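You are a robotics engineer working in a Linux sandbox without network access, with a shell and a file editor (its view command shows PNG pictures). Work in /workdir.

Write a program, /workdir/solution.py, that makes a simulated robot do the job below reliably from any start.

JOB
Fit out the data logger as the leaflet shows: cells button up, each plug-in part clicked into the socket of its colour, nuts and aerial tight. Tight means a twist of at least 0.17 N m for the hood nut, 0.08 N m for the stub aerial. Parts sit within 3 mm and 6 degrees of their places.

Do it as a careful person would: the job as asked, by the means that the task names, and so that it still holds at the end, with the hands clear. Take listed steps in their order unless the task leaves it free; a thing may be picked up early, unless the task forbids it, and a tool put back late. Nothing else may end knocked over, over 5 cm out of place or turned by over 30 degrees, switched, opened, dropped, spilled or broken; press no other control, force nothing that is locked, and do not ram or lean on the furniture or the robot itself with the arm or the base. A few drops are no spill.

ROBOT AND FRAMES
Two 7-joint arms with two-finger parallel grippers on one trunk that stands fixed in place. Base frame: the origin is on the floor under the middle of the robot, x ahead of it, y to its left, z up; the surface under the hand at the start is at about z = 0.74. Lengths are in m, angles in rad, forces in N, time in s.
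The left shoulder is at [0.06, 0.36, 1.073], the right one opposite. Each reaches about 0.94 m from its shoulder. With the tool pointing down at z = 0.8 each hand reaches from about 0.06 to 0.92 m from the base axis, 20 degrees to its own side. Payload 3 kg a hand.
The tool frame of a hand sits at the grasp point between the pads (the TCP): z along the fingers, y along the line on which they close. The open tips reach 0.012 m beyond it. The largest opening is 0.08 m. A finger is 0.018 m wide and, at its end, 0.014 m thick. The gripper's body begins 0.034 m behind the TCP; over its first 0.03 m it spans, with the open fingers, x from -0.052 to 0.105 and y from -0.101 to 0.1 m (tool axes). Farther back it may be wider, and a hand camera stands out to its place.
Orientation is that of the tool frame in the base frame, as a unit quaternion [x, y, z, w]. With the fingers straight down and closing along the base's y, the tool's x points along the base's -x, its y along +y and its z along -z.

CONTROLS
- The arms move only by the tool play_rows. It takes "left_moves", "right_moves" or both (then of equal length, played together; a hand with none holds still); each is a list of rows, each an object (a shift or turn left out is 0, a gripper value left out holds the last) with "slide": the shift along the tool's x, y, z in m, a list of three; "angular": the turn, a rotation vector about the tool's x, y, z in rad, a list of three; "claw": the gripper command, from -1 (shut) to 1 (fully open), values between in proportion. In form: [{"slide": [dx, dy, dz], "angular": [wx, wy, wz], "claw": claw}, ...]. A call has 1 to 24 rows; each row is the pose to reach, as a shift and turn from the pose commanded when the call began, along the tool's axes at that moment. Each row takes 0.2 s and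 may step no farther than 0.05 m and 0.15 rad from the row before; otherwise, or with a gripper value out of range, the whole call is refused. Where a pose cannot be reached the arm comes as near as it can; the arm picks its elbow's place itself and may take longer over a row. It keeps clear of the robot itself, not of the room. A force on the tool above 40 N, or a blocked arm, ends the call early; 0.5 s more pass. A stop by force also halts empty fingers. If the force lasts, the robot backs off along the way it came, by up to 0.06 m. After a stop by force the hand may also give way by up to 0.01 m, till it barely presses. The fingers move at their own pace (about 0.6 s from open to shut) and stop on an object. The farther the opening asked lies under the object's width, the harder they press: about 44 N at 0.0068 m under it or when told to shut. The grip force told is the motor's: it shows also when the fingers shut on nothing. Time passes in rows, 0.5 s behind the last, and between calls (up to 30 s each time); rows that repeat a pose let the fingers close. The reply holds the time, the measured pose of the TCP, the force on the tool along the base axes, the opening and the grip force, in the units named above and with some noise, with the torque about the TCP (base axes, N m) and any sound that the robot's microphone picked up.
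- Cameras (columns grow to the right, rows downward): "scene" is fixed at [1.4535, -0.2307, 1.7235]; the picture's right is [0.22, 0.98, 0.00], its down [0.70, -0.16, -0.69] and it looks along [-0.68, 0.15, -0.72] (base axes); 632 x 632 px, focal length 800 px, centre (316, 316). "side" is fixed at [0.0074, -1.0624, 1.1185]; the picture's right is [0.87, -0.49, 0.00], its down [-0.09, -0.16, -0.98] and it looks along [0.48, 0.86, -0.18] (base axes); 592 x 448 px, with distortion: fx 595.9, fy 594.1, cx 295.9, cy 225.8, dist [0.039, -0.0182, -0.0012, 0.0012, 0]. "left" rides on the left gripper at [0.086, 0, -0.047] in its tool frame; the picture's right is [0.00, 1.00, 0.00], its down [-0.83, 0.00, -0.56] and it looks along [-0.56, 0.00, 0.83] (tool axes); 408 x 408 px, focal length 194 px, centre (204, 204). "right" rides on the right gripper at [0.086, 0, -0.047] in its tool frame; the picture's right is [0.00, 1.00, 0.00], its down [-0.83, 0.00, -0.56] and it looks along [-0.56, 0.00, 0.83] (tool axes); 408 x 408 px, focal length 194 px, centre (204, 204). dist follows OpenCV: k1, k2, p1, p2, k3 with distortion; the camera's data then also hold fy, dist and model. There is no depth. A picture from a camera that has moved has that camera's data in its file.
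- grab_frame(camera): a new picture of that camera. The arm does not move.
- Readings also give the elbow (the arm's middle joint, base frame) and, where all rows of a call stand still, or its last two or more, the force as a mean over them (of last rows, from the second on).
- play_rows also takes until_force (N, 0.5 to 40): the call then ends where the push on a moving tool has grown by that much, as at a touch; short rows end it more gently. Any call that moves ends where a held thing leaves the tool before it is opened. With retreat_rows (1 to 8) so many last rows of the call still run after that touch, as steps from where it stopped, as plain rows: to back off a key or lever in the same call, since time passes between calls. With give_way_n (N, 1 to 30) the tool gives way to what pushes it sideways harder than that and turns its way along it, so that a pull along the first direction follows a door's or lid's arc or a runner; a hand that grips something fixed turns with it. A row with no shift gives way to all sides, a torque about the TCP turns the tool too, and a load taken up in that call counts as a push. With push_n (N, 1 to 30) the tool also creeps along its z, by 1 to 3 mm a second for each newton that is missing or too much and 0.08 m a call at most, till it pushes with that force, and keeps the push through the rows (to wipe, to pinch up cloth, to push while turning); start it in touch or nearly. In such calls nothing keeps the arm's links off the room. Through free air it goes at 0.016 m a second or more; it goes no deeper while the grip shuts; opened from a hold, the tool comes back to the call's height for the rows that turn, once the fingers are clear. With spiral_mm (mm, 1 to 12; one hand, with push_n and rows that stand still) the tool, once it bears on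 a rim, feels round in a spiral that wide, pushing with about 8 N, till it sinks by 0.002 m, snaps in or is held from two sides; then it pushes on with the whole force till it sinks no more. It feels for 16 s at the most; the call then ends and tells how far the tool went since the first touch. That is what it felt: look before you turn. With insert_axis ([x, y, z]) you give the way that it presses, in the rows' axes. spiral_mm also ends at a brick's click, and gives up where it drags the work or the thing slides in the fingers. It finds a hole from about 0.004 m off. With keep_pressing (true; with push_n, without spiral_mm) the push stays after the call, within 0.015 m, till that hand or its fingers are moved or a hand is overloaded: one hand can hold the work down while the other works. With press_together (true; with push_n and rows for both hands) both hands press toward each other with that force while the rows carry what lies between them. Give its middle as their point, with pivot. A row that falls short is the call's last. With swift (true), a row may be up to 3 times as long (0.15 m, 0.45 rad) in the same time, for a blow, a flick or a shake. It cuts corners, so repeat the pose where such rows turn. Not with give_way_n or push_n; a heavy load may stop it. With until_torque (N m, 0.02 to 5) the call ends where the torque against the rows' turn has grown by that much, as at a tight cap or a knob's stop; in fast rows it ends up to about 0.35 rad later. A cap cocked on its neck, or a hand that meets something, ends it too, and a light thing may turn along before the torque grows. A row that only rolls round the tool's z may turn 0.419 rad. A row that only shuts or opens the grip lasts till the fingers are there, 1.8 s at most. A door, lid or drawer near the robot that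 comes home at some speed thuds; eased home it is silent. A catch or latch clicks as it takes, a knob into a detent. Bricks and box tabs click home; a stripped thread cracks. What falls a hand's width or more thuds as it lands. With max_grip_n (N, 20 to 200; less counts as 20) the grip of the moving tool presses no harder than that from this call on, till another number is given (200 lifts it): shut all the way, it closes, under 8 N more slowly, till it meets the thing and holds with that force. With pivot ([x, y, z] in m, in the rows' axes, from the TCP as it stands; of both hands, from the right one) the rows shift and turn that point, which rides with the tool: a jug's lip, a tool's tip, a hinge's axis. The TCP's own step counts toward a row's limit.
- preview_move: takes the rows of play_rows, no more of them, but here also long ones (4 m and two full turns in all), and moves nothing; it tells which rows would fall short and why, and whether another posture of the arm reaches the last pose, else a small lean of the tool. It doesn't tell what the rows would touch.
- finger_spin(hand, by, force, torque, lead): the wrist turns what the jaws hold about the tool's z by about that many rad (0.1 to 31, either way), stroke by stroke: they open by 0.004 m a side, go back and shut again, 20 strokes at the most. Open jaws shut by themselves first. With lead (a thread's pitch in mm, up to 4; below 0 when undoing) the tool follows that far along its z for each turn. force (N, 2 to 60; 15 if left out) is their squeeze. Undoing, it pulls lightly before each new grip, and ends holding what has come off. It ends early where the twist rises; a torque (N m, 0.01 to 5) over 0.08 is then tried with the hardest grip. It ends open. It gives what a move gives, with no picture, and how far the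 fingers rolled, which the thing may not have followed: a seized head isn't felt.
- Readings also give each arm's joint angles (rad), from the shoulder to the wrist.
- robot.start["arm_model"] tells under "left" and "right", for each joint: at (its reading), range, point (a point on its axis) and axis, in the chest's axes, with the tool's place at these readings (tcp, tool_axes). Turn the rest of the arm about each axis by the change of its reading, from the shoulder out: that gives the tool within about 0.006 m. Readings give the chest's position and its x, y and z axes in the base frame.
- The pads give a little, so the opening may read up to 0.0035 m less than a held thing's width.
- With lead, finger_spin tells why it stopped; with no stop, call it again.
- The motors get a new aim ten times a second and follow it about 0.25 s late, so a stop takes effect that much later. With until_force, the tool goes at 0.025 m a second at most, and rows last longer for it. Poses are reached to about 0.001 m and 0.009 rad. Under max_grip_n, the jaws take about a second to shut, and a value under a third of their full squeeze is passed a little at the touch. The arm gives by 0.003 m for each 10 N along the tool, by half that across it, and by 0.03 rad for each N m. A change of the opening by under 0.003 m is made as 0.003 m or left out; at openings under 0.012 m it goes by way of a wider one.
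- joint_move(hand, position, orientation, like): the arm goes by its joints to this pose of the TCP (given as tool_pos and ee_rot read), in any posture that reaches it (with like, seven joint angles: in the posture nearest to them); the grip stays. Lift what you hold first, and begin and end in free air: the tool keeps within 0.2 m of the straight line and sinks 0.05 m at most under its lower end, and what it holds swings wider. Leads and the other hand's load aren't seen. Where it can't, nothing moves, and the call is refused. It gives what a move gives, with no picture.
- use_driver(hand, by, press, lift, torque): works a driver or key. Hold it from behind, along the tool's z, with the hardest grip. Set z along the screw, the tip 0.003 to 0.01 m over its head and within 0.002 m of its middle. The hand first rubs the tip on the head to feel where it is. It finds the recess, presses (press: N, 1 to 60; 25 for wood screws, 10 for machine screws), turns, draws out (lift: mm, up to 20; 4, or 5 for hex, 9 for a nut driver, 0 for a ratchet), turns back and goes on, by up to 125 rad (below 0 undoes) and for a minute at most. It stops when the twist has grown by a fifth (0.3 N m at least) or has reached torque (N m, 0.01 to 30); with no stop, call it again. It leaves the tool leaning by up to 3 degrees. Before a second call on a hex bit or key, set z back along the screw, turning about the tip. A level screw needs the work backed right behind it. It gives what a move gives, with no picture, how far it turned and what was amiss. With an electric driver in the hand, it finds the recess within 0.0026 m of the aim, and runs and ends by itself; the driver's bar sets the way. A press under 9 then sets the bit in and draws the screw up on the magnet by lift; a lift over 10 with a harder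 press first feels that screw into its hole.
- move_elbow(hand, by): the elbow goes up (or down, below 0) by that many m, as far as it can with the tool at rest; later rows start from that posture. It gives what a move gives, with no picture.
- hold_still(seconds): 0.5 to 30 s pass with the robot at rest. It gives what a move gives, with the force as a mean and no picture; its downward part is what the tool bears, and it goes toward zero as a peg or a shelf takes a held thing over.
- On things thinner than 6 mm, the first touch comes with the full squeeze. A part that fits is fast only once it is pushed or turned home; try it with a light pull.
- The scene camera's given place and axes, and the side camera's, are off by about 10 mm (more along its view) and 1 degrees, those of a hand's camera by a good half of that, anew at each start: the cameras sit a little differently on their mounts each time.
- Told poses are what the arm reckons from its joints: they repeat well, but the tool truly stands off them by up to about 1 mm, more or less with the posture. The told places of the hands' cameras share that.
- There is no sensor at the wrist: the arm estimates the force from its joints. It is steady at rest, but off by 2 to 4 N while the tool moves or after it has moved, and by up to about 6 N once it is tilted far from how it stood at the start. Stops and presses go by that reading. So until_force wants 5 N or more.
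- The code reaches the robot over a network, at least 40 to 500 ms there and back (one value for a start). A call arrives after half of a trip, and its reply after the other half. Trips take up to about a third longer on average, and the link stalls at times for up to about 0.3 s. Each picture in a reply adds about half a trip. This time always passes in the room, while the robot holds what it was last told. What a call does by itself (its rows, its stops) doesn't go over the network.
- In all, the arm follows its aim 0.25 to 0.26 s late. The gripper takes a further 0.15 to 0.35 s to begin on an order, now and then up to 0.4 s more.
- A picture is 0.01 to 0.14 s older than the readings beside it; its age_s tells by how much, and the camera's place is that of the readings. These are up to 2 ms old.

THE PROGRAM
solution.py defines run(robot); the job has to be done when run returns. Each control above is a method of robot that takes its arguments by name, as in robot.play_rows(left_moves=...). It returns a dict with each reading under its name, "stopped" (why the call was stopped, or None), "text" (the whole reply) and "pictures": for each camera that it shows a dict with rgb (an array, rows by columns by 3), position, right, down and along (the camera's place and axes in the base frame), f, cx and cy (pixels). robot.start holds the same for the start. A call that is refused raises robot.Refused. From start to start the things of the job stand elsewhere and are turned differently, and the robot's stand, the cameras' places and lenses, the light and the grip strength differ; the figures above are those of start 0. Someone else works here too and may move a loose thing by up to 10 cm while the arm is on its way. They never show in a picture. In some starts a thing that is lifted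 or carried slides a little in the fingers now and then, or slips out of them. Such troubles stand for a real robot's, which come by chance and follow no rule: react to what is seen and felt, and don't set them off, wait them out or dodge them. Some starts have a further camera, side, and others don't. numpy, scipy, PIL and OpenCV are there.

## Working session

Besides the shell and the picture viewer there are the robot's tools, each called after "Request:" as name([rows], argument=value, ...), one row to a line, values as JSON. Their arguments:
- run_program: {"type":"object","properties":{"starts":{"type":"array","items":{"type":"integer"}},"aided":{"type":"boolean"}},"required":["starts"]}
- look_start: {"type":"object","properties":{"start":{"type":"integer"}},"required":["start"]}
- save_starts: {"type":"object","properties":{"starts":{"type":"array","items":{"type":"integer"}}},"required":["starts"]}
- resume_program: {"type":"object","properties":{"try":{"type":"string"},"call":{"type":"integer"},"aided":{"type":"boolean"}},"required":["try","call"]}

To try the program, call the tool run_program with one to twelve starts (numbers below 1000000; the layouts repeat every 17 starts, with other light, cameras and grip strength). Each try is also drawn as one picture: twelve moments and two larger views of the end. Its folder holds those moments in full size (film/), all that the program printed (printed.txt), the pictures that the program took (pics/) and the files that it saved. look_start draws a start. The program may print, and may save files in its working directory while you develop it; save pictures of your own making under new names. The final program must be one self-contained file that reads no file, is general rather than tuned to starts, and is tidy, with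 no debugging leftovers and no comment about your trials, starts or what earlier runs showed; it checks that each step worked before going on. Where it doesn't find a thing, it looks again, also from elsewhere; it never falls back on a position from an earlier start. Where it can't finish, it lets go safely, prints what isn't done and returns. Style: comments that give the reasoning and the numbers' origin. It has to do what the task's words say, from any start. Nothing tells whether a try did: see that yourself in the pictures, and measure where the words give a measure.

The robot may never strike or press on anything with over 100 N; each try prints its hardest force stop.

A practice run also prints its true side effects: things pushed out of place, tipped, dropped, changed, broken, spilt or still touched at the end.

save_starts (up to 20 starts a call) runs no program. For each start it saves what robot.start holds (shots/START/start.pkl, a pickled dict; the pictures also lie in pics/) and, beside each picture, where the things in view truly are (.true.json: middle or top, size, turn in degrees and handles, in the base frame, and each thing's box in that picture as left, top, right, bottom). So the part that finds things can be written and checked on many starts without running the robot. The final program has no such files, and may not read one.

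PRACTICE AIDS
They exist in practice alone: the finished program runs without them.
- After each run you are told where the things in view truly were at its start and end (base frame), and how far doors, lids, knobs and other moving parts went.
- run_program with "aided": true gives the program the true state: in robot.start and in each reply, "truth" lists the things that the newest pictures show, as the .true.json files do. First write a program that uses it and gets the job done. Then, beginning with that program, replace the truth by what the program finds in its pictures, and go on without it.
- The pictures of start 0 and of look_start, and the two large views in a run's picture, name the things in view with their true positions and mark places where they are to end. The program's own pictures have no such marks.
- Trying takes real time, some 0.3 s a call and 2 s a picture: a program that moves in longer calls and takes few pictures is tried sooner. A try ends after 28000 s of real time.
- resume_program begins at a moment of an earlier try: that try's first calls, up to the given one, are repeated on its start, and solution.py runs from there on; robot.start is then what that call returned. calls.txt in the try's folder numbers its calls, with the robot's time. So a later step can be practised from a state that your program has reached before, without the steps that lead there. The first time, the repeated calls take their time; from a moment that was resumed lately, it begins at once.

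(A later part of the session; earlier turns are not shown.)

View /workdir/v/a.png

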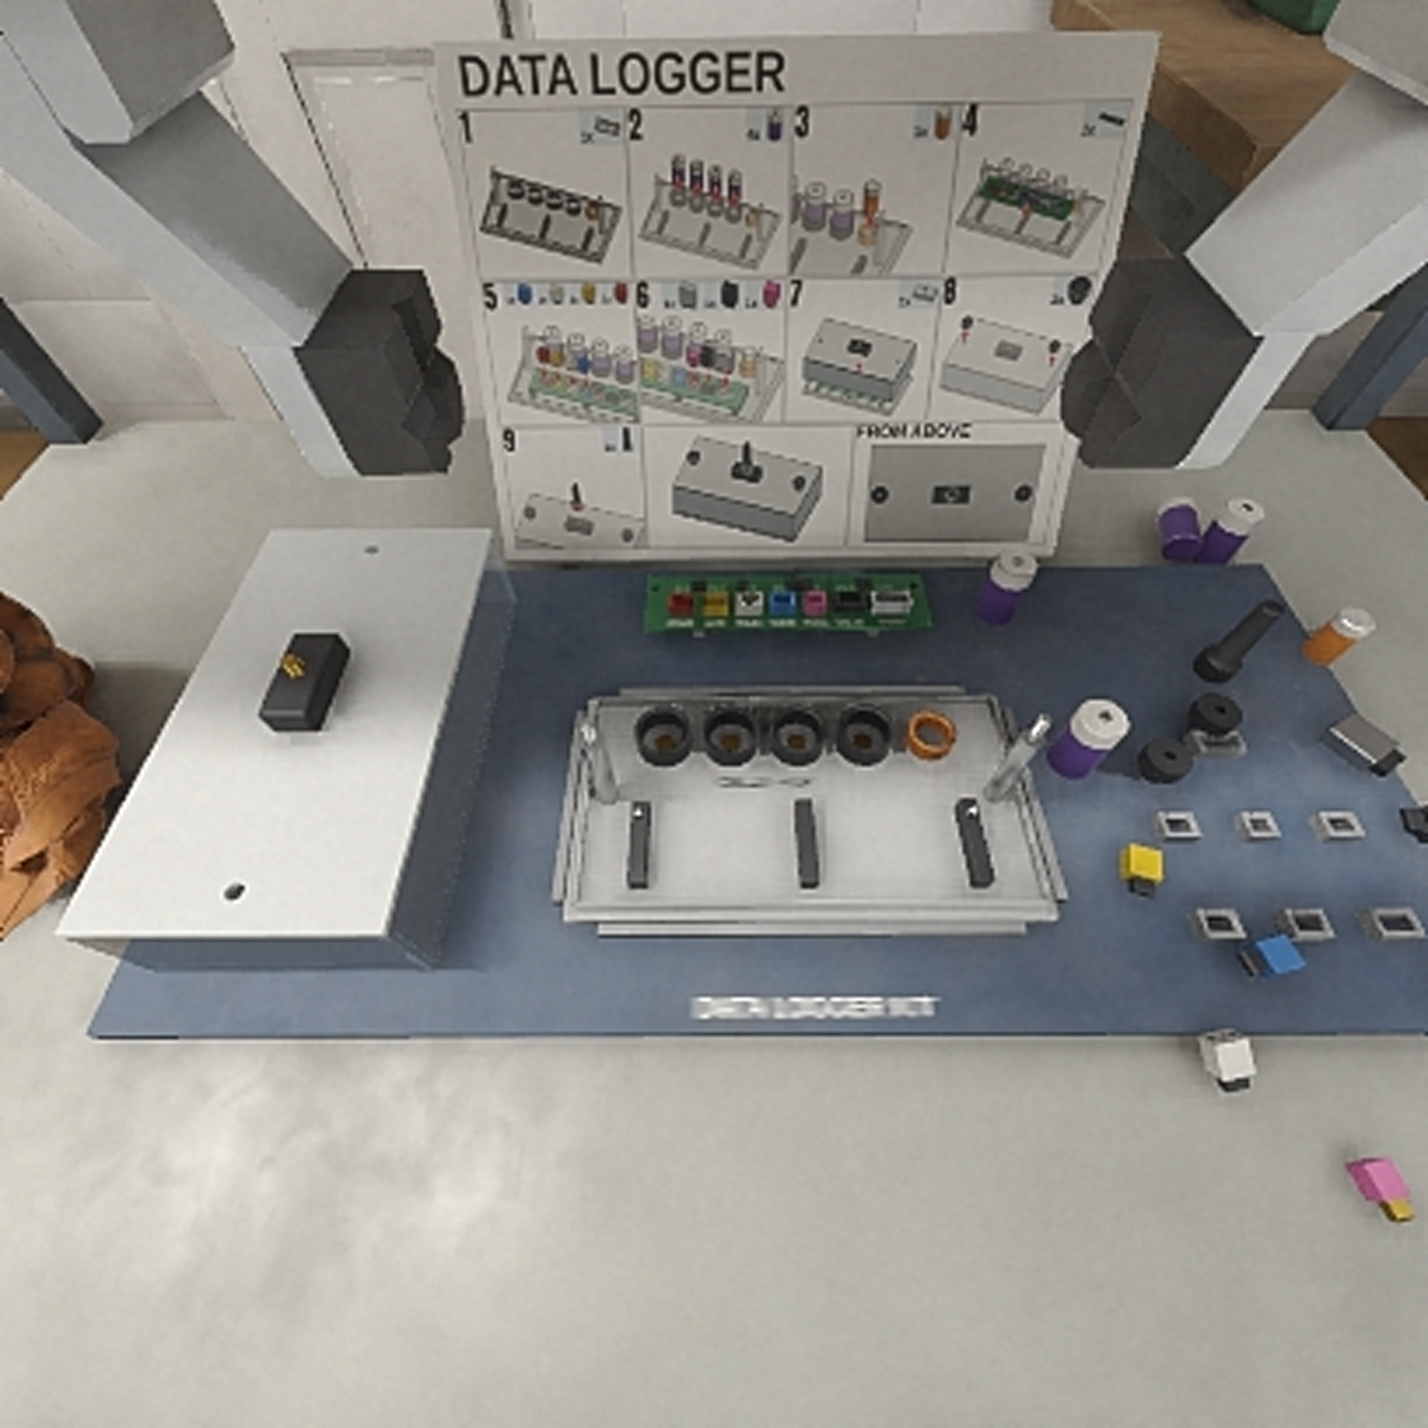

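View /workdir/v/b.png

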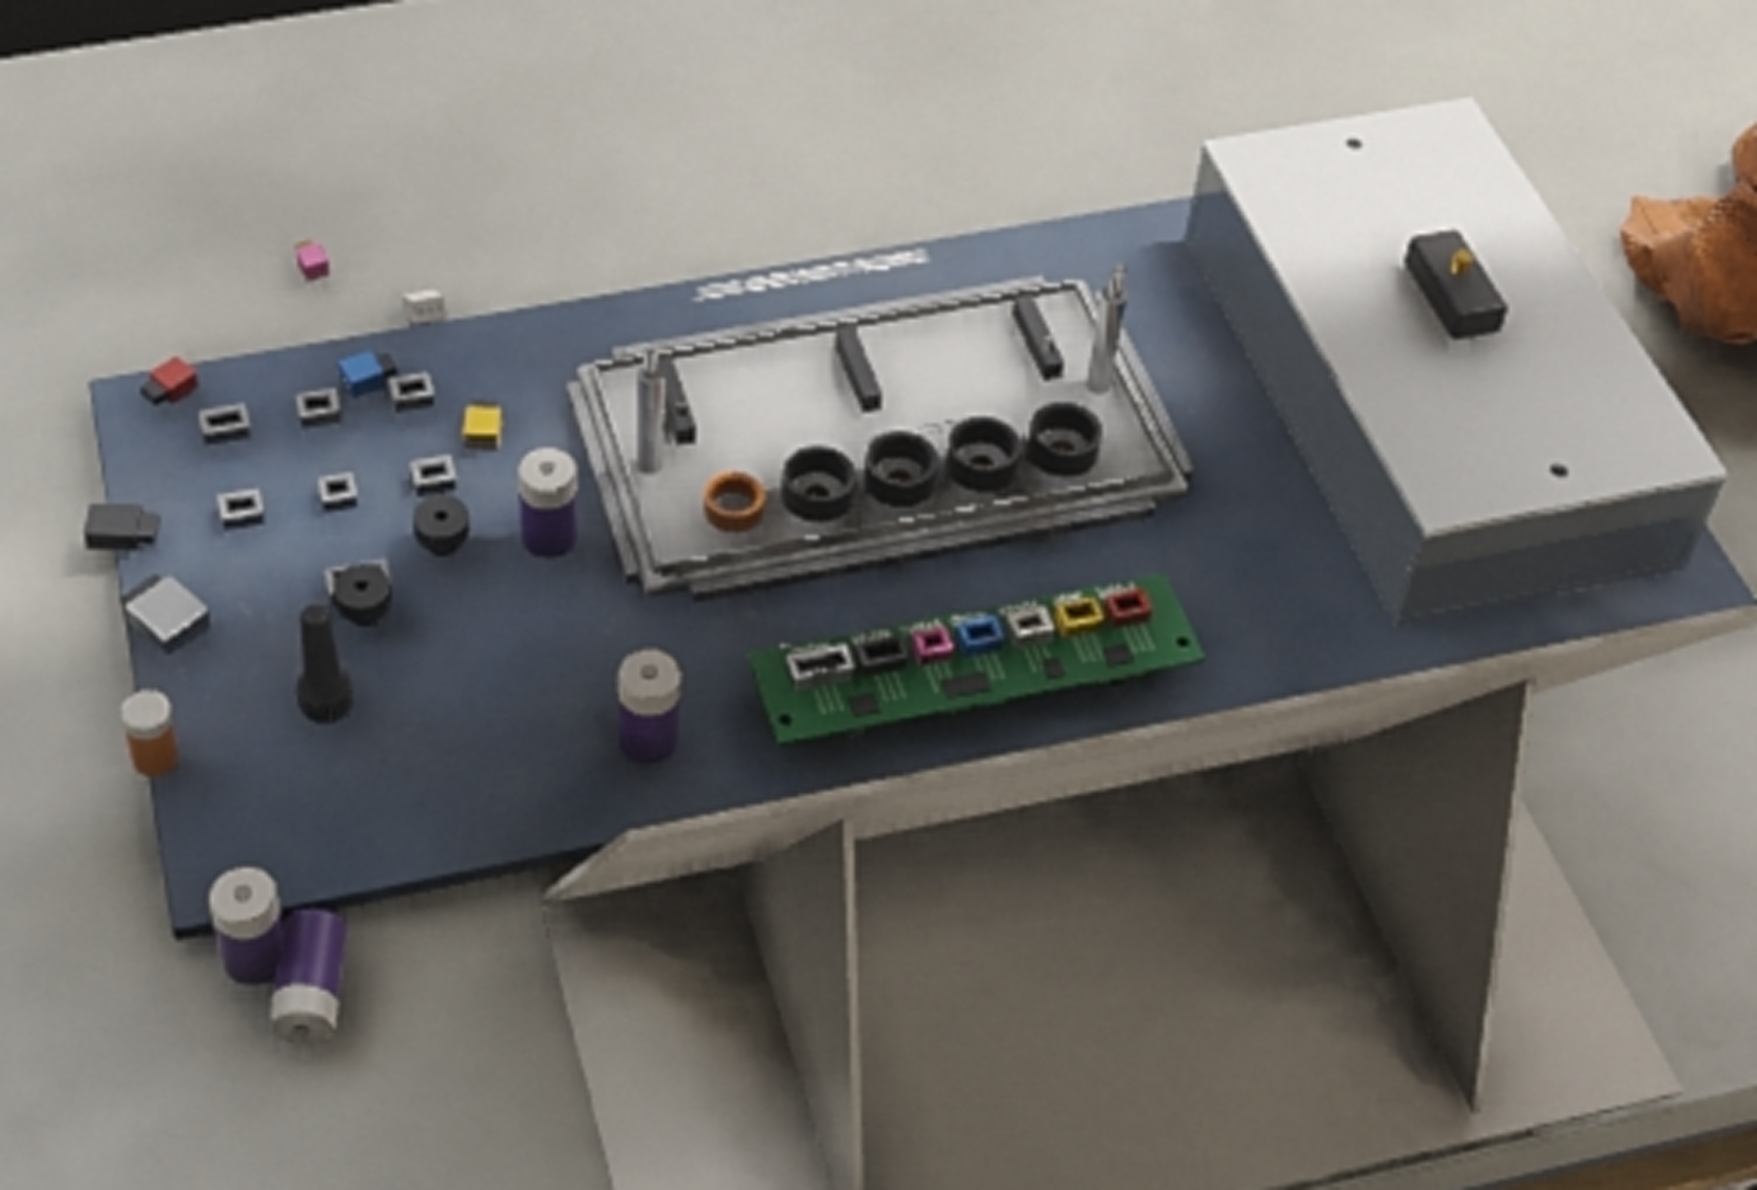

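View /workdir/v/scenes0.png

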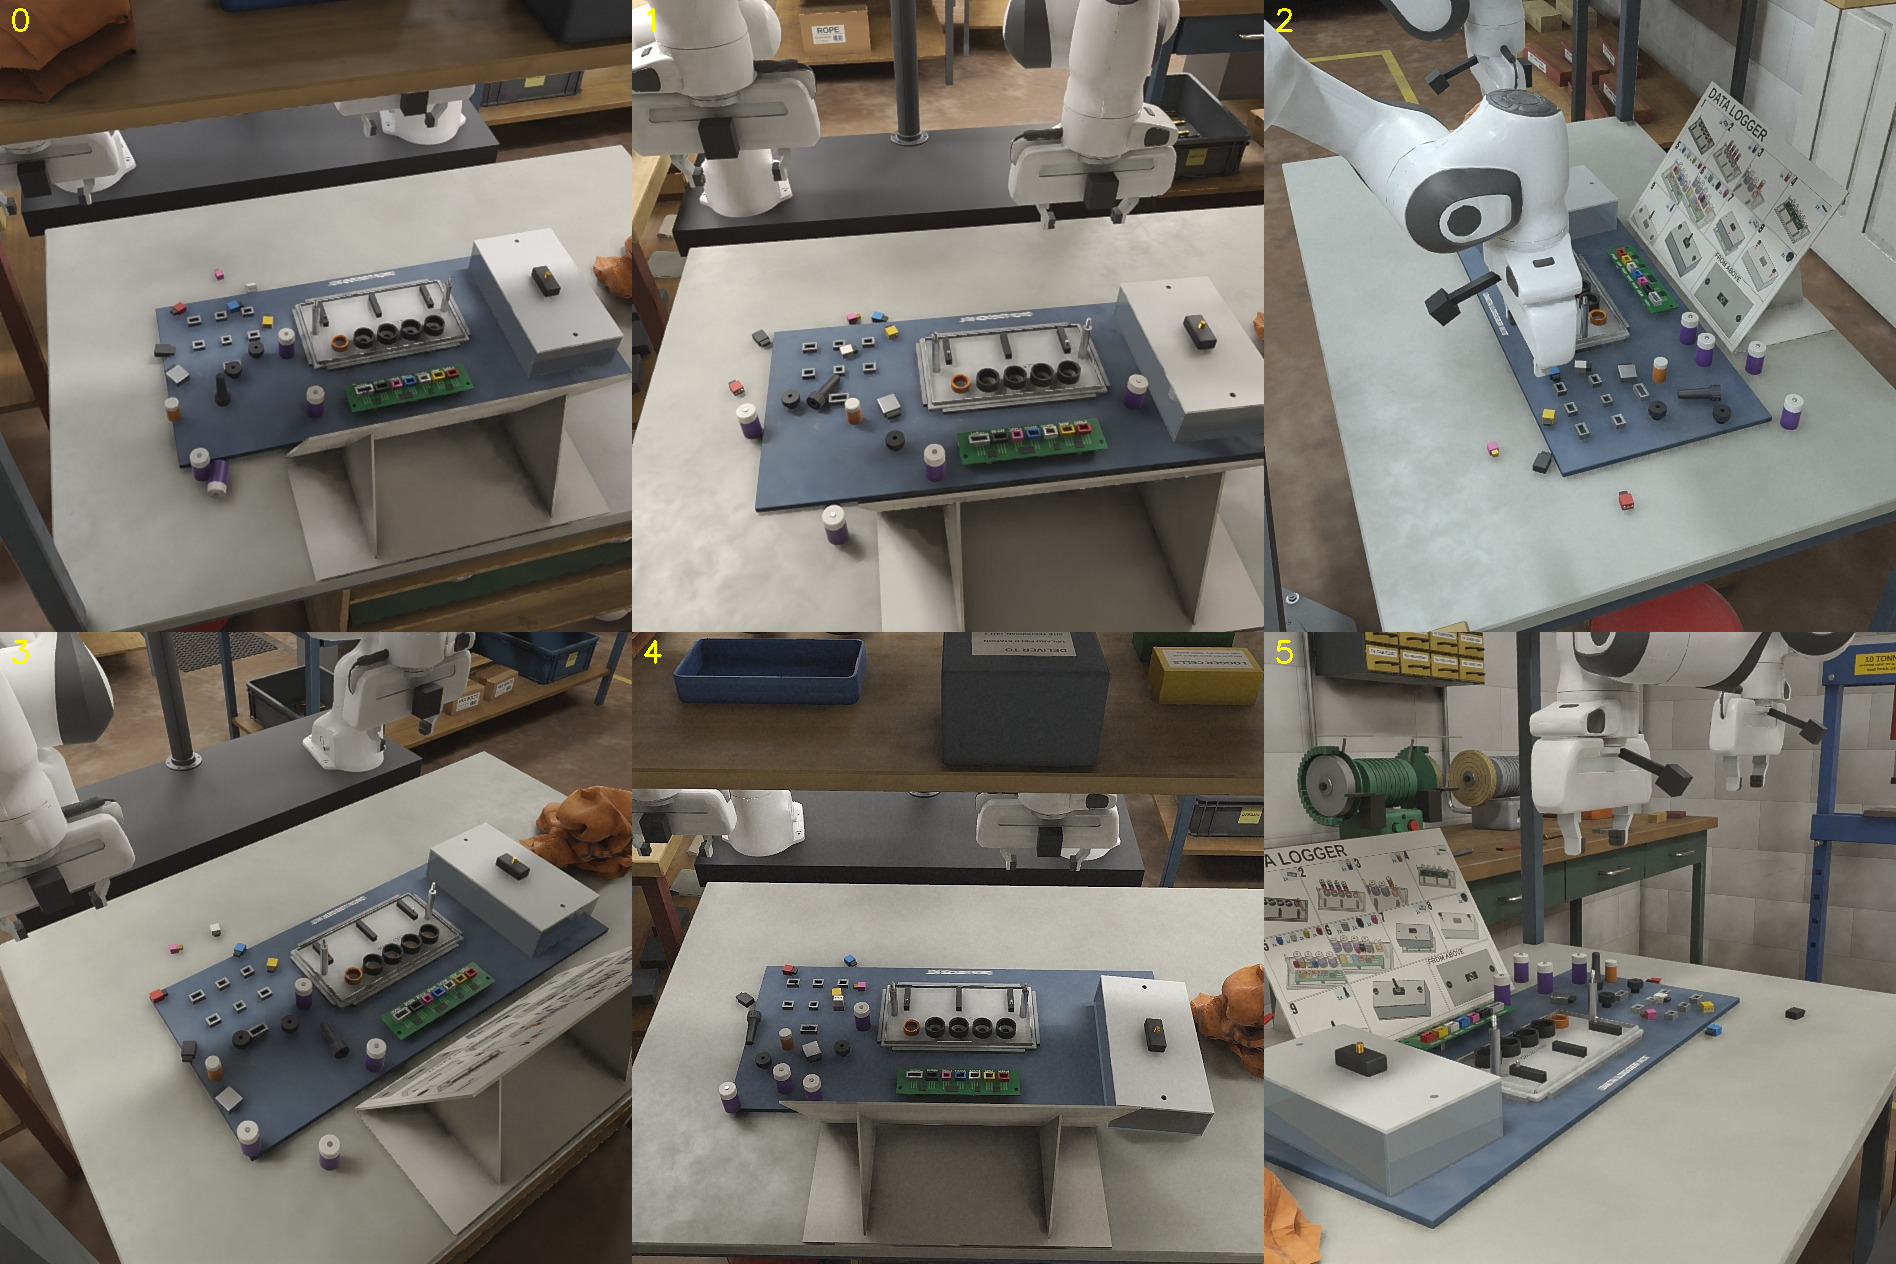

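View /workdir/v/scenes1.png

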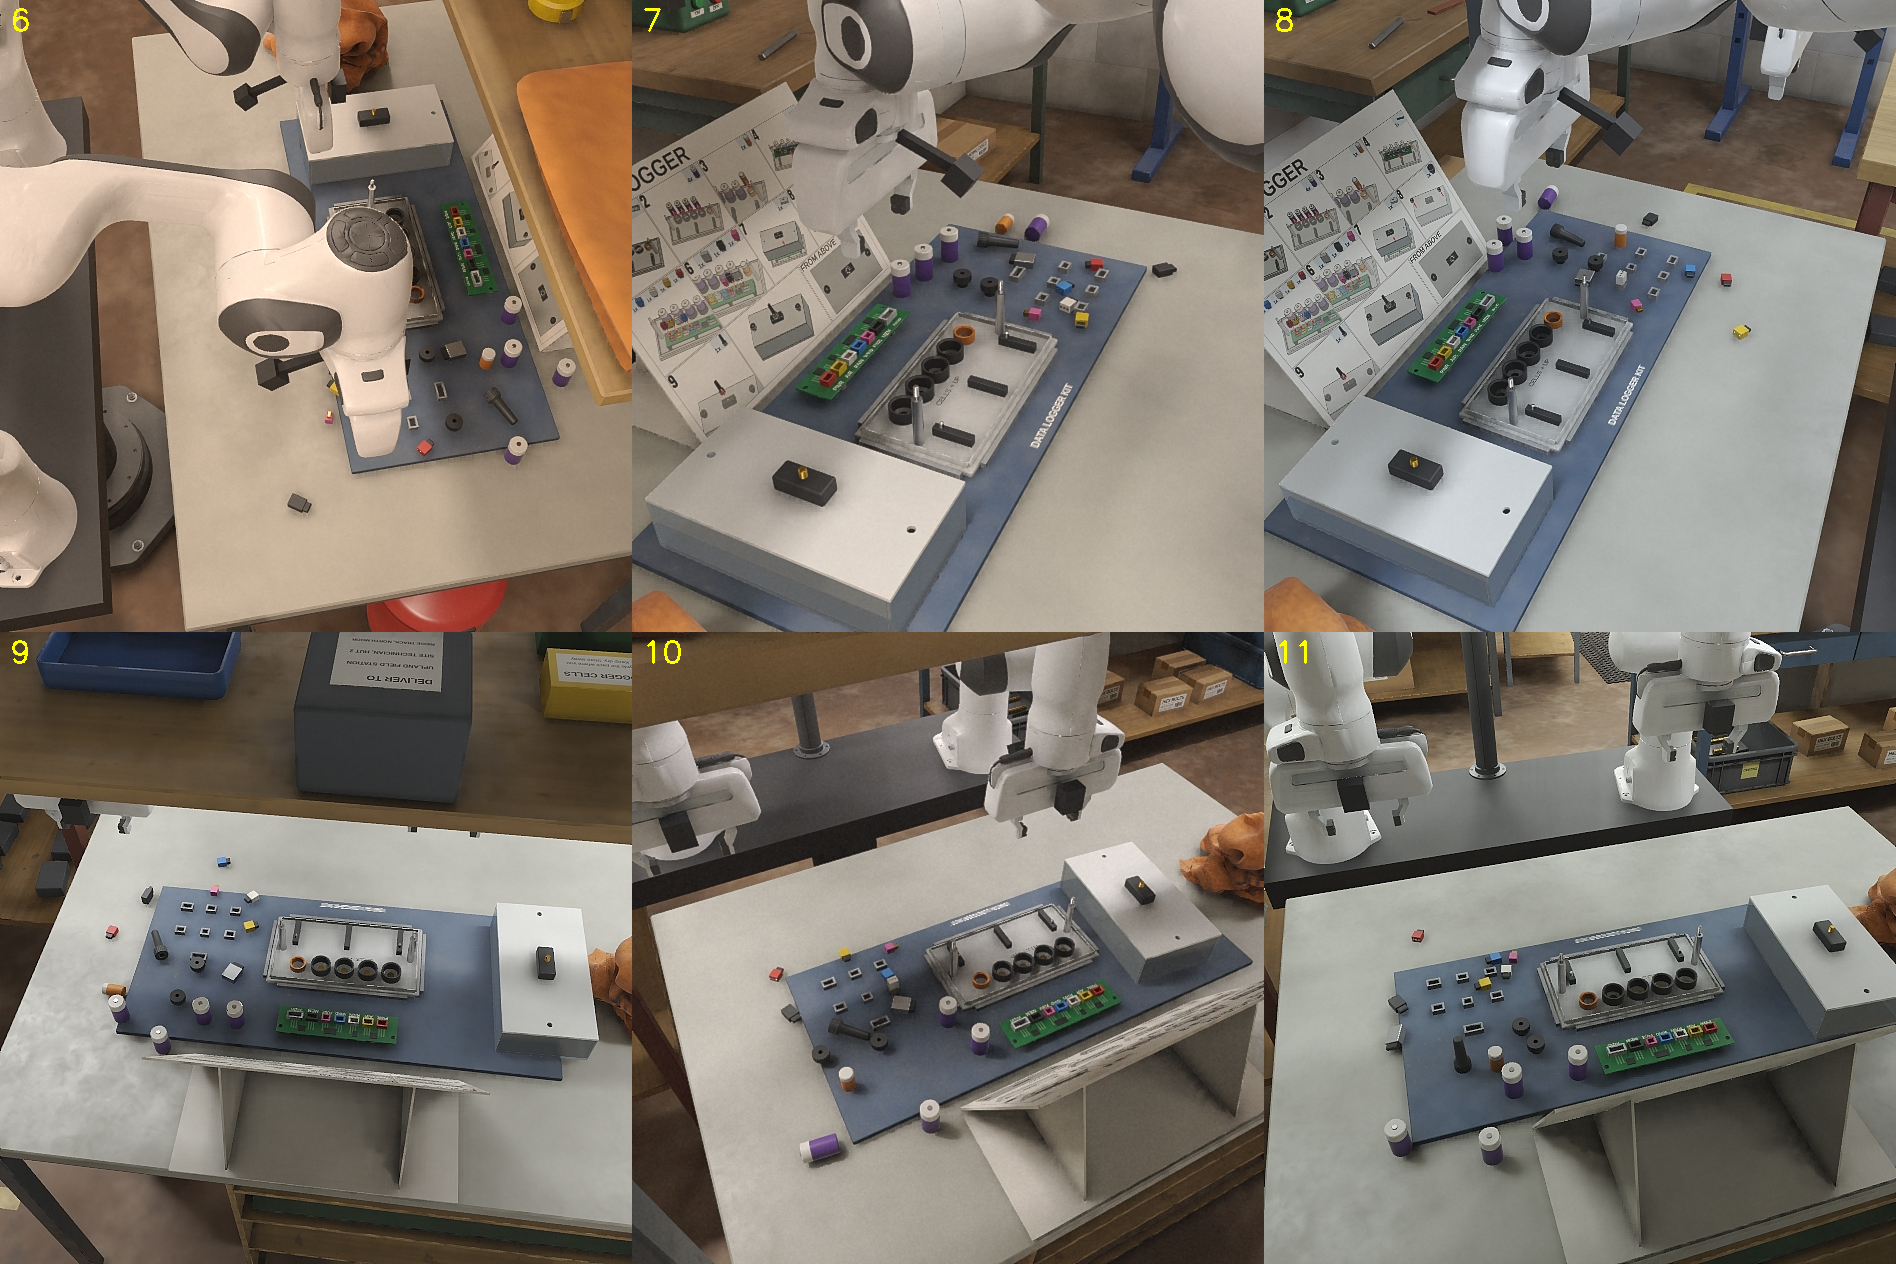

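View /workdir/v/scenes2.png

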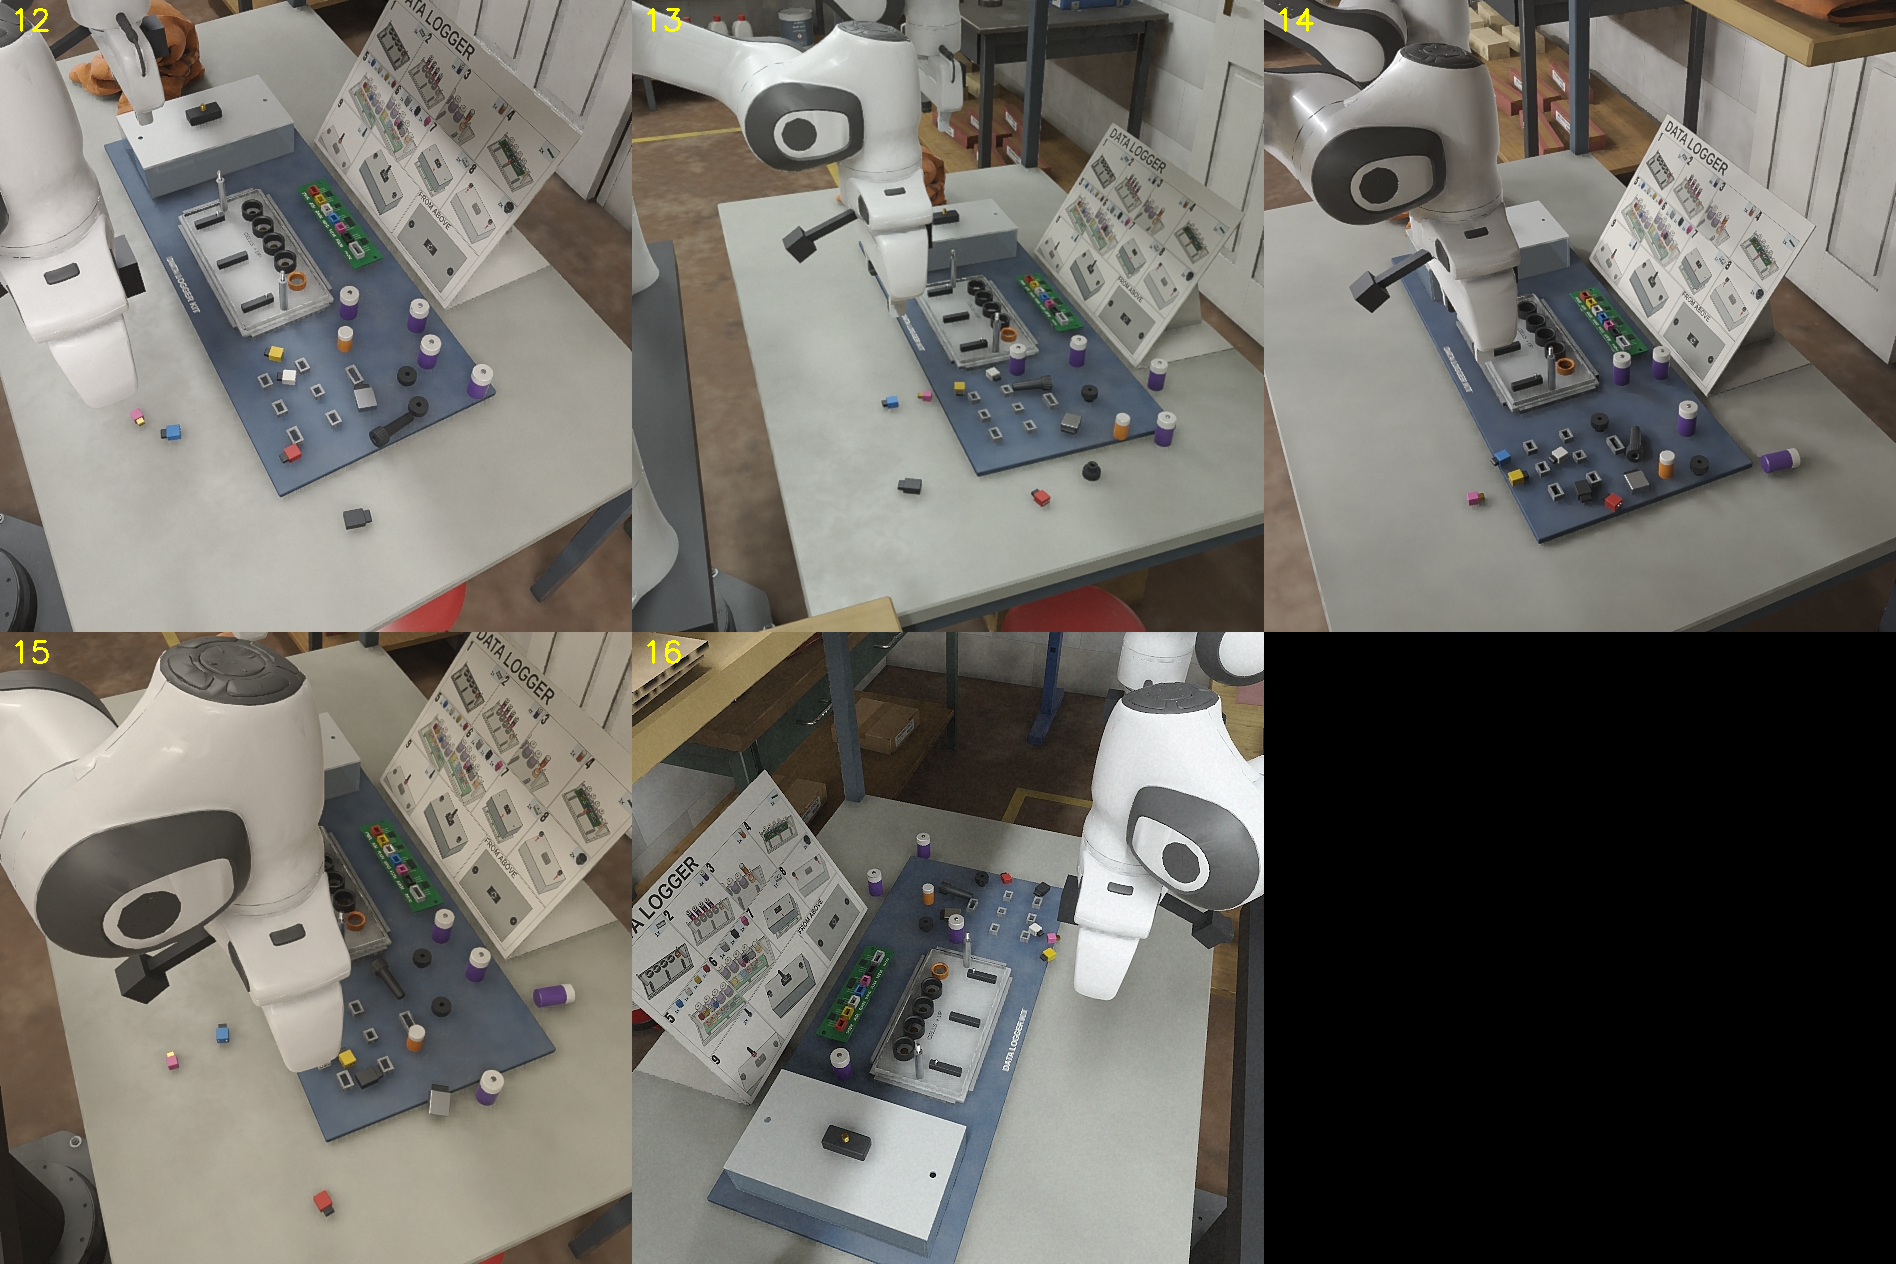

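```bash
cd /workdir; cat > tr.py <<'E'
import json,glob
def truth(i):
    out={}
    for f in glob.glob(f'shots/{i}/pics/*.true.json'):
        for t in json.load(open(f))['things']:
            key=(t['name'],tuple(t.get('centre',t.get('top',[0]))))
            out[key]=t
    return sorted(out.values(),key=lambda t:t['name'])
if __name__=='__main__':
    names={}
    for i in range(17):
        s=f'{i}: '
        for t in truth(i):
            names.setdefault(t['name'],set()).add((tuple(t['size']),tuple(t.keys())))
            c=t['centre']
            s+=f"{t['name'].split()[-1][:4]}({c[0]*1000:.0f},{c[1]*1000:.0f},{c[2]*1000:.0f},y{t['yaw']:.0f},t{t['tilt']}) "
        print(s)
    print(names)
E
python3 tr.py
```

```text
0: fuse(422,-151,746,y101,t90) boar(757,90,768,y-90,t0) cani(718,-266,768,y144,t0) nut(628,-123,760,y-1,t0) nut(660,-165,760,y41,t0) cell(758,-58,775,y-147,t0) cell(636,-75,775,y53,t0) cell(842,-219,753,y-106,t90) cell(820,-239,765,y60,t0) hood(645,355,797,y0,t0) modu(589,-264,756,y-16,t90) modu(642,-252,756,y122,t90) plug(504,-233,756,y-149,t90) plug(563,-91,756,y73,t90) plug(472,-103,749,y100,t59) plug(518,-137,756,y14,t90) 
1: fuse(465,-142,746,y17,t90) boar(757,90,768,y-90,t0) cani(681,-144,768,y91,t0) nut(734,-90,760,y-63,t0) nut(643,-232,760,y148,t0) cell(702,250,775,y-5,t0) cell(783,-42,775,y-134,t0) cell(848,-168,765,y-34,t0) cell(677,-286,765,y-130,t0) hood(645,355,797,y0,t0) modu(497,-288,746,y-57,t90) modu(671,-93,756,y-72,t90) plug(594,-318,746,y123,t90) plug(515,-83,756,y109,t90) plug(551,-149,756,y15,t90) plug(472,-99,746,y-26,t90) 
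2: fuse(462,-196,746,y-179,t90) boar(807,90,768,y-90,t0) cani(734,-143,768,y155,t0) nut(780,-252,760,y-18,t0) nut(697,-215,760,y-158,t0) cell(815,-75,775,y-90,t0) cell(815,-130,775,y-90,t0) cell(886,-162,765,y-160,t0) cell(875,-283,765,y30,t0) hood(700,327,797,y5,t0) modu(519,-238,746,y-39,t90) modu(692,-118,756,y-13,t90) plug(598,-336,746,y-6,t90) plug(549,-173,756,y153,t90) plug(634,-86,756,y-113,t90) plug(587,-88,756,y-180,t90) 
3: fuse(412,-289,746,y-21,t90) boar(757,-10,768,y-90,t0) cani(673,-350,768,y107,t0) nut(667,-223,760,y78,t0) nut(650,-295,760,y-84,t0) cell(786,-158,775,y-178,t0) cell(639,-179,775,y-116,t0) cell(859,-288,765,y-99,t0) cell(791,-362,775,y86,t0) hood(645,255,797,y0,t0) modu(620,-365,756,y-125,t90) modu(717,-355,756,y102,t90) plug(499,-357,756,y-2,t90) plug(548,-181,756,y-134,t90) plug(414,-215,746,y-107,t90) plug(488,-208,756,y-144,t90) 
4: fuse(543,-89,756,y-179,t90) boar(757,90,768,y-90,t0) cani(679,-196,768,y-114,t0) nut(692,-102,760,y-137,t0) nut(720,-227,760,y-179,t0) cell(785,-135,775,y-104,t0) cell(632,-74,775,y67,t0) cell(765,-185,775,y-90,t0) cell(802,-261,775,y-88,t0) hood(705,398,796,y-2,t4) modu(568,-294,746,y143,t90) modu(697,-152,756,y-63,t90) plug(504,-221,756,y-12,t90) plug(558,-129,756,y100,t90) plug(590,-120,763,y-90,t0) plug(468,-114,746,y-48,t90) 
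5: fuse(563,-101,756,y-45,t90) boar(757,90,768,y-90,t0) cani(705,-240,768,y-90,t0) nut(640,-206,760,y148,t0) nut(643,-118,760,y0,t0) cell(783,-39,775,y-149,t0) cell(765,-130,775,y-90,t0) cell(855,-188,765,y63,t0) cell(747,-206,775,y76,t0) hood(661,358,797,y-6,t0) modu(389,-252,746,y168,t90) modu(711,-101,756,y106,t90) plug(647,-285,746,y-78,t90) plug(507,-182,756,y-139,t90) plug(579,-181,756,y85,t90) plug(466,-112,746,y-7,t90) 
6: fuse(518,-276,751,y-107,t180) boar(807,-10,768,y-90,t0) cani(778,-229,768,y5,t0) nut(688,-202,760,y-36,t0) nut(700,-324,760,y101,t0) cell(838,-153,775,y-40,t0) cell(815,-230,775,y-90,t0) cell(889,-272,765,y-61,t0) cell(778,-384,765,y-12,t0) hood(695,255,797,y0,t0) modu(452,-403,746,y-125,t90) modu(732,-200,756,y96,t90) plug(651,-352,756,y-55,t90) plug(536,-230,756,y46,t90) plug(634,-177,756,y-141,t90) plug(540,-196,756,y158,t90) 
7: fuse(589,-229,756,y-82,t90) boar(757,-60,768,y-90,t0) cani(723,-453,750,y-178,t90) nut(707,-264,760,y-143,t0) nut(663,-259,760,y159,t0) cell(775,-210,775,y92,t0) cell(766,-261,775,y-76,t0) cell(755,-321,775,y-6,t0) cell(670,-458,753,y3,t90) hood(645,205,797,y0,t0) modu(461,-426,746,y136,t90) modu(653,-352,756,y-78,t90) plug(554,-381,756,y-67,t90) plug(524,-239,756,y12,t90) plug(552,-272,756,y167,t90) plug(571,-309,756,y158,t90) 
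8: fuse(547,-177,756,y47,t90) boar(757,-10,768,y-90,t0) cani(633,-325,768,y120,t0) nut(644,-244,760,y45,t0) nut(705,-240,760,y-90,t0) cell(793,-181,775,y-109,t0) cell(765,-230,775,y-90,t0) cell(820,-262,765,y-32,t0) cell(808,-406,753,y-173,t90) hood(645,255,797,y0,t0) modu(615,-421,746,y-10,t90) modu(648,-207,756,y7,t90) plug(442,-308,746,y21,t90) plug(388,-201,746,y150,t90) plug(590,-220,763,y-90,t0) plug(500,-293,756,y19,t90) 
9: fuse(489,-218,756,y89,t90) boar(757,40,768,y-90,t0) cani(727,-344,750,y176,t90) nut(667,-211,760,y-96,t0) nut(737,-229,760,y-71,t0) cell(765,-125,775,y-90,t0) cell(765,-180,775,y-90,t0) cell(820,-237,765,y-91,t0) cell(777,-316,775,y152,t0) hood(639,365,797,y-179,t0) modu(511,-341,749,y156,t90) modu(669,-148,756,y67,t90) plug(604,-385,746,y-100,t90) plug(567,-135,756,y26,t90) plug(500,-147,756,y-132,t90) plug(408,-218,746,y19,t90) 
10: fuse(558,-88,756,y0,t90) boar(807,90,768,y-90,t0) cani(773,-245,768,y86,t0) nut(714,-265,760,y167,t0) nut(732,-181,760,y30,t0) cell(801,-49,775,y-1,t0) cell(736,-69,775,y-79,t0) cell(874,-165,765,y-134,t0) cell(844,-312,753,y-8,t90) hood(685,322,797,y175,t0) modu(611,-281,746,y-72,t90) modu(681,-119,756,y-35,t90) plug(518,-279,746,y45,t90) plug(540,-165,756,y-91,t90) plug(640,-120,763,y-90,t0) plug(615,-117,756,y-81,t90) 
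11: fuse(510,-77,756,y70,t90) boar(757,90,768,y-90,t0) cani(719,-144,768,y-74,t0) nut(705,-85,760,y-90,t0) nut(667,-98,760,y80,t0) cell(761,-39,775,y65,t0) cell(765,-130,775,y-90,t0) cell(846,-175,765,y-135,t0) cell(802,-284,765,y70,t0) hood(674,389,797,y-3,t0) modu(567,-267,756,y-64,t90) modu(628,-277,753,y-115,t79) plug(401,-222,746,y64,t90) plug(561,-137,756,y-173,t90) plug(544,-96,756,y-103,t90) plug(507,-110,756,y-174,t90) 
12: fuse(467,-140,746,y-174,t90) boar(857,40,768,y-90,t0) cani(758,-165,768,y-74,t0) nut(804,-252,760,y50,t0) nut(793,-298,760,y-121,t0) cell(790,-117,775,y175,t0) cell(865,-180,775,y-90,t0) cell(846,-238,775,y2,t0) cell(880,-307,775,y-87,t0) hood(745,305,797,y0,t0) modu(656,-386,746,y-106,t90) modu(741,-250,756,y-15,t90) plug(618,-280,756,y93,t90) plug(664,-134,756,y49,t90) plug(663,-176,756,y58,t90) plug(497,-179,746,y72,t90) 
13: fuse(517,-181,746,y65,t90) boar(807,-10,768,y-90,t0) cani(762,-365,768,y-176,t0) nut(690,-415,750,y47,t180) nut(756,-275,760,y-21,t0) cell(780,-183,775,y153,t0) cell(677,-173,775,y171,t0) cell(880,-269,765,y124,t0) cell(822,-387,765,y72,t0) hood(695,255,797,y0,t0) modu(439,-360,746,y64,t90) modu(700,-325,756,y140,t90) plug(601,-435,746,y18,t90) plug(570,-195,756,y160,t90) plug(635,-178,756,y-168,t90) plug(460,-179,746,y86,t90) 
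14: fuse(538,-218,746,y-99,t90) boar(857,40,768,y-90,t0) cani(785,-289,768,y-150,t0) nut(827,-304,760,y-56,t0) nut(741,-172,760,y-25,t0) cell(878,-104,775,y-65,t0) cell(817,-91,775,y5,t0) cell(852,-228,775,y-26,t0) cell(940,-335,753,y81,t90) hood(745,305,797,y0,t0) modu(667,-276,756,y171,t90) modu(739,-287,756,y-4,t90) plug(695,-305,756,y23,t90) plug(600,-216,756,y-90,t90) plug(663,-203,756,y106,t90) plug(589,-174,756,y100,t90) 
15: fuse(393,-96,746,y-3,t90) boar(807,90,768,y-90,t0) cani(688,-196,768,y-118,t0) nut(755,-85,760,y-90,t0) nut(742,-165,760,y90,t0) cell(803,-53,775,y-162,t0) cell(815,-130,775,y-90,t0) cell(897,-201,753,y78,t90) cell(741,-289,765,y90,t0) hood(695,355,797,y0,t0) modu(615,-216,756,y-86,t90) modu(681,-276,754,y-27,t110) plug(506,-335,746,y-171,t90) plug(599,-181,756,y5,t90) plug(569,-170,756,y3,t90) plug(465,-82,746,y-16,t90) 
16: fuse(487,-230,756,y115,t90) boar(757,-10,768,y-90,t0) cani(726,-254,768,y134,t0) nut(705,-185,760,y-90,t0) nut(647,-331,760,y33,t0) cell(718,129,775,y-87,t0) cell(648,-180,775,y121,t0) cell(832,-256,765,y166,t0) cell(784,-387,765,y86,t0) hood(645,255,797,y0,t0) modu(535,-344,756,y-22,t90) modu(674,-227,756,y-75,t90) plug(607,-357,756,y-141,t90) plug(488,-187,756,y-36,t90) plug(519,-238,756,y60,t90) plug(417,-179,746,y81,t90) 
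{'blade fuse': {((0.013, 0.012, 0.022), ('name', 'centre', 'size', 'yaw', 'tilt', 'foot_top_z', 'box')), ((0.013, 0.012, 0.022), ('name', 'centre', 'size', 'yaw', 'tilt', 'foot_top_z'))}, 'circuit board': {((0.194, 0.05, 0.011), ('name', 'centre', 'size', 'yaw', 'tilt', 'foot_top_z', 'box'))}, 'desiccant canister': {((0.02, 0.02, 0.036), ('name', 'centre', 'size', 'yaw', 'tilt', 'foot_top_z', 'box')), ((0.02, 0.02, 0.036), ('name', 'centre', 'size', 'yaw', 'tilt', 'foot_top_z'))}, 'hood nut': {((0.023, 0.023, 0.02), ('name', 'centre', 'size', 'yaw', 'tilt', 'foot_top_z', 'box')), ((0.023, 0.023, 0.02), ('name', 'centre', 'size', 'yaw', 'tilt', 'foot_top_z'))}, 'lithium cell': {((0.026, 0.026, 0.05), ('name', 'centre', 'size', 'yaw', 'tilt', 'foot_top_z', 'box')), ((0.026, 0.026, 0.05), ('name', 'centre', 'size', 'yaw', 'tilt', 'foot_top_z'))}, 'logger hood': {((0.26, 0.144, 0.094), ('name', 'centre', 'size', 'yaw', 'tilt', 'foot_top_z', 'box'))}, 'memory module': {((0.019, 0.012, 0.032), ('name', 'centre', 'size', 'yaw', 'tilt', 'foot_top_z', 'box')), ((0.019, 0.012, 0.032), ('name', 'centre', 'size', 'yaw', 'tilt', 'foot_top_z'))}, 'radio module': {((0.025, 0.012, 0.036), ('name', 'centre', 'size', 'yaw', 'tilt', 'foot_top_z', 'box')), ((0.025, 0.012, 0.036), ('name', 'centre', 'size', 'yaw', 'tilt', 'foot_top_z'))}, 'terminal plug': {((0.016, 0.012, 0.025), ('name', 'centre', 'size', 'yaw', 'tilt', 'foot_top_z')), ((0.016, 0.012, 0.025), ('name', 'centre', 'size', 'yaw', 'tilt', 'foot_top_z', 'box'))}}
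```

```bash
cd /workdir; cat > solution.py <<'E'
import numpy as np, pickle, time, os
from scipy.spatial.transform import Rotation as Rot
DOWN=np.diag([-1.,1,-1])
def Rz(a): return Rot.from_rotvec([0,0,a]).as_matrix()
def Ry(a): return Rot.from_rotvec([0,a,0]).as_matrix()
def run(robot):
    st={'r':robot.start}
    print(os.getcwd(), os.listdir('.'))
    log=[]
    def pose(h):
        r=st['r']; return np.array(r[h+'_tool_pos']),Rot.from_quat(r[h+'_ee_rot']).as_matrix()
    def go(h,p,R,claw=None):
        for it in range(3):
            p0,R0=pose(h)
            d=R0.T@(np.array(p)-p0); w=Rot.from_matrix(R0.T@R).as_rotvec()
            n=int(max(np.linalg.norm(d)/0.045,np.linalg.norm(w)/0.14))+1
            rows=[dict(slide=list(d*k/n),angular=list(w*k/n)) for k in range(1,min(n,24)+1)]
            if claw is not None:
                for r in rows: r['claw']=claw
            t=time.time()
            st['r']=robot.play_rows(**{h+'_moves':rows})
            p1,R1=pose(h)
            print(h,'err',np.round((p1-p)*1000,2),np.round(Rot.from_matrix(R1.T@R).as_rotvec(),4),st['r']['stopped'],list(st['r']['pictures']),round(time.time()-t,2),st['r']['time_s'])
            if n<=24: break
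    def snap(h,tag):
        t=time.time()
        r=robot.grab_frame(camera=h); st['r']=r
        log.append((tag,h,r))
        print(tag,round(time.time()-t,2),r['time_s'],r[h+'_tool_pos'])
    go('left',[0.72,0.09,0.93],DOWN); print(st['r']['text']); snap('left','leaf1'); print(st['r']['text'])
    go('left',[0.76,0.09,0.95],Ry(-0.35)@DOWN); snap('left','leaf2')
    go('left',[0.78,0.17,0.95],Ry(-0.35)@DOWN); snap('left','leaf3')
    go('left',[0.78,0.01,0.95],Ry(-0.35)@DOWN); snap('left','leaf4')
    go('left',[0.76,0.09,0.82],DOWN); snap('left','board')
    go('left',[0.76,0.09,0.89],DOWN)
    go('left',[0.66,0.09,0.86],DOWN); snap('left','base')
    go('left',[0.60,0.09,0.83],DOWN,claw=0); snap('left','base2')
    go('left',[0.60,0.09,0.93],DOWN,claw=-1)
    go('left',[0.66,0.355,0.93],DOWN); snap('left','hood')
    go('left',[0.66,0.355,0.87],DOWN,claw=1); snap('left','hood2')
    go('left',[0.5,0.355,1.0],DOWN)
    go('right',[0.66,-0.18,0.95],DOWN); snap('right','parts')
    go('right',[0.56,-0.16,0.83],DOWN); snap('right','parts2')
    go('right',[0.52,-0.137,0.79],DOWN); snap('right','blue')
    go('right',[0.504,-0.233,0.79],DOWN); snap('right','red')
    go('right',[0.43,-0.14,0.78],DOWN); snap('right','fuse')
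    go('right',[0.60,-0.26,0.80],DOWN); snap('right','mem')
    go('right',[0.60,-0.2,0.86],DOWN)
    go('right',[0.69,-0.17,0.85],DOWN); snap('right','nuts')
    print(robot.preview_move(right_moves=[dict(slide=[-0.3,0,0])])['text'])
    pickle.dump(log,open('log.pkl','wb'))
E
```

```text
(no output)
```

Request:
run_program(starts=[0], aided=true)

```text
start 0: the program crashed; ended at 2 s after 2 calls; force stops 0; side effects: none; picture: runs/002_start0/film.png
truly, at the start (base frame, m): lithium cell middle [0.758, -0.058, 0.775], turned -147.0 degrees; lithium cell middle [0.636, -0.075, 0.775], turned 53.0 degrees; lithium cell middle [0.842, -0.219, 0.753], turned -106.0 degrees; lithium cell middle [0.82, -0.239, 0.765], turned 60.0 degrees; desiccant canister middle [0.718, -0.266, 0.768], turned 144.0 degrees; circuit board middle [0.757, 0.09, 0.768], turned -90.0 degrees; logger hood middle [0.645, 0.355, 0.797], turned 0.0 degrees; terminal plug middle [0.504, -0.233, 0.756], turned -149.0 degrees; terminal plug middle [0.563, -0.091, 0.756], turned 73.0 degrees; terminal plug middle [0.472, -0.103, 0.749], turned 100.0 degrees; terminal plug middle [0.518, -0.137, 0.756], turned 14.0 degrees; blade fuse middle [0.422, -0.151, 0.746], turned 101.0 degrees; memory module middle [0.589, -0.264, 0.756], turned -16.0 degrees; radio module middle [0.642, -0.252, 0.756], turned 122.0 degrees; hood nut middle [0.628, -0.123, 0.76], turned -1.0 degrees; hood nut middle [0.66, -0.165, 0.76], turned 41.0 degrees
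truly, at the end (base frame, m): lithium cell middle [0.758, -0.058, 0.775], turned -147.0 degrees; lithium cell middle [0.636, -0.075, 0.775], turned 53.0 degrees; lithium cell middle [0.842, -0.219, 0.753], turned -106.0 degrees; lithium cell middle [0.82, -0.239, 0.765], turned 60.0 degrees; desiccant canister middle [0.718, -0.266, 0.768], turned 144.0 degrees; circuit board middle [0.757, 0.09, 0.768], turned -90.0 degrees; logger hood middle [0.645, 0.355, 0.797], turned 0.0 degrees; terminal plug middle [0.504, -0.233, 0.756], turned -149.0 degrees; terminal plug middle [0.563, -0.091, 0.756], turned 73.0 degrees; terminal plug middle [0.472, -0.103, 0.749], turned 100.0 degrees; terminal plug middle [0.518, -0.137, 0.756], turned 14.0 degrees; blade fuse middle [0.422, -0.151, 0.746], turned 101.0 degrees; memory module middle [0.589, -0.264, 0.756], turned -16.0 degrees; radio module middle [0.642, -0.252, 0.756], turned 122.0 degrees; hood nut middle [0.628, -0.123, 0.76], turned -1.0 degrees; hood nut middle [0.66, -0.165, 0.76], turned 41.0 degrees
/workdir/runs/002_start0 ['.link', 'solution.py', 'printed.txt', 'pics']
left err [-0.1 -0.1  0.2] [ 0.    -0.004  0.004] None [] 1.23 1.8
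time_s: 1.8
left_tool_pos: [0.7199, 0.0899, 0.9302]
left_ee_rot: [-0.002, 1.0, 0.0, -0.002]
left_contact_force: [-0.9, -0.6, 0.8]
left_wrist_torque: [0.14, -0.16, -0.15]
left_width: 0.08
left_gripper_force: 0.1
left_joint angles: [0.346, 0.654, 0.054, 1.484, -0.037, 1.009, 0.412]
left_elbow: [0.301, 0.2679, 1.2743]
right_tool_pos: [0.5814, -0.3752, 1.0764]
right_ee_rot: [-0.001, 1.0, -0.001, 0.0]
right_contact_force: [0.1, 0.4, 2.6]
right_wrist_torque: [-0.02, 0.13, 0.02]
right_width: 0.08
right_gripper_force: 0.1
right_joint angles: [-0.035, -0.08, 0.007, 2.149, -0.002, 1.072, -0.03]
right_elbow: [0.117, -0.3612, 1.395]
left joints allow a turn about the tool's z of: [4.363, -1.92]
chest position: [-0.0003, 0.0, 1.073]
chest axes: [[1.0, 0.0, 0.0002], [0.0, 1.0, 0.0], [-0.0002, 0.0, 1.0]]
Traceback (most recent call last):
  File "solution.py", line 30, in run
    go('left',[0.72,0.09,0.93],DOWN); print(st['r']['text']); snap('left','leaf1'); print(st['r']['text'])
                                                              ~~~~^^^^^^^^^^^^^^^^
  File "solution.py", line 29, in snap
    print(tag,round(time.time()-t,2),r['time_s'],r[h+'_tool_pos'])
                                     ~^^^^^^^^^^
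KeyError: 'time_s'
```

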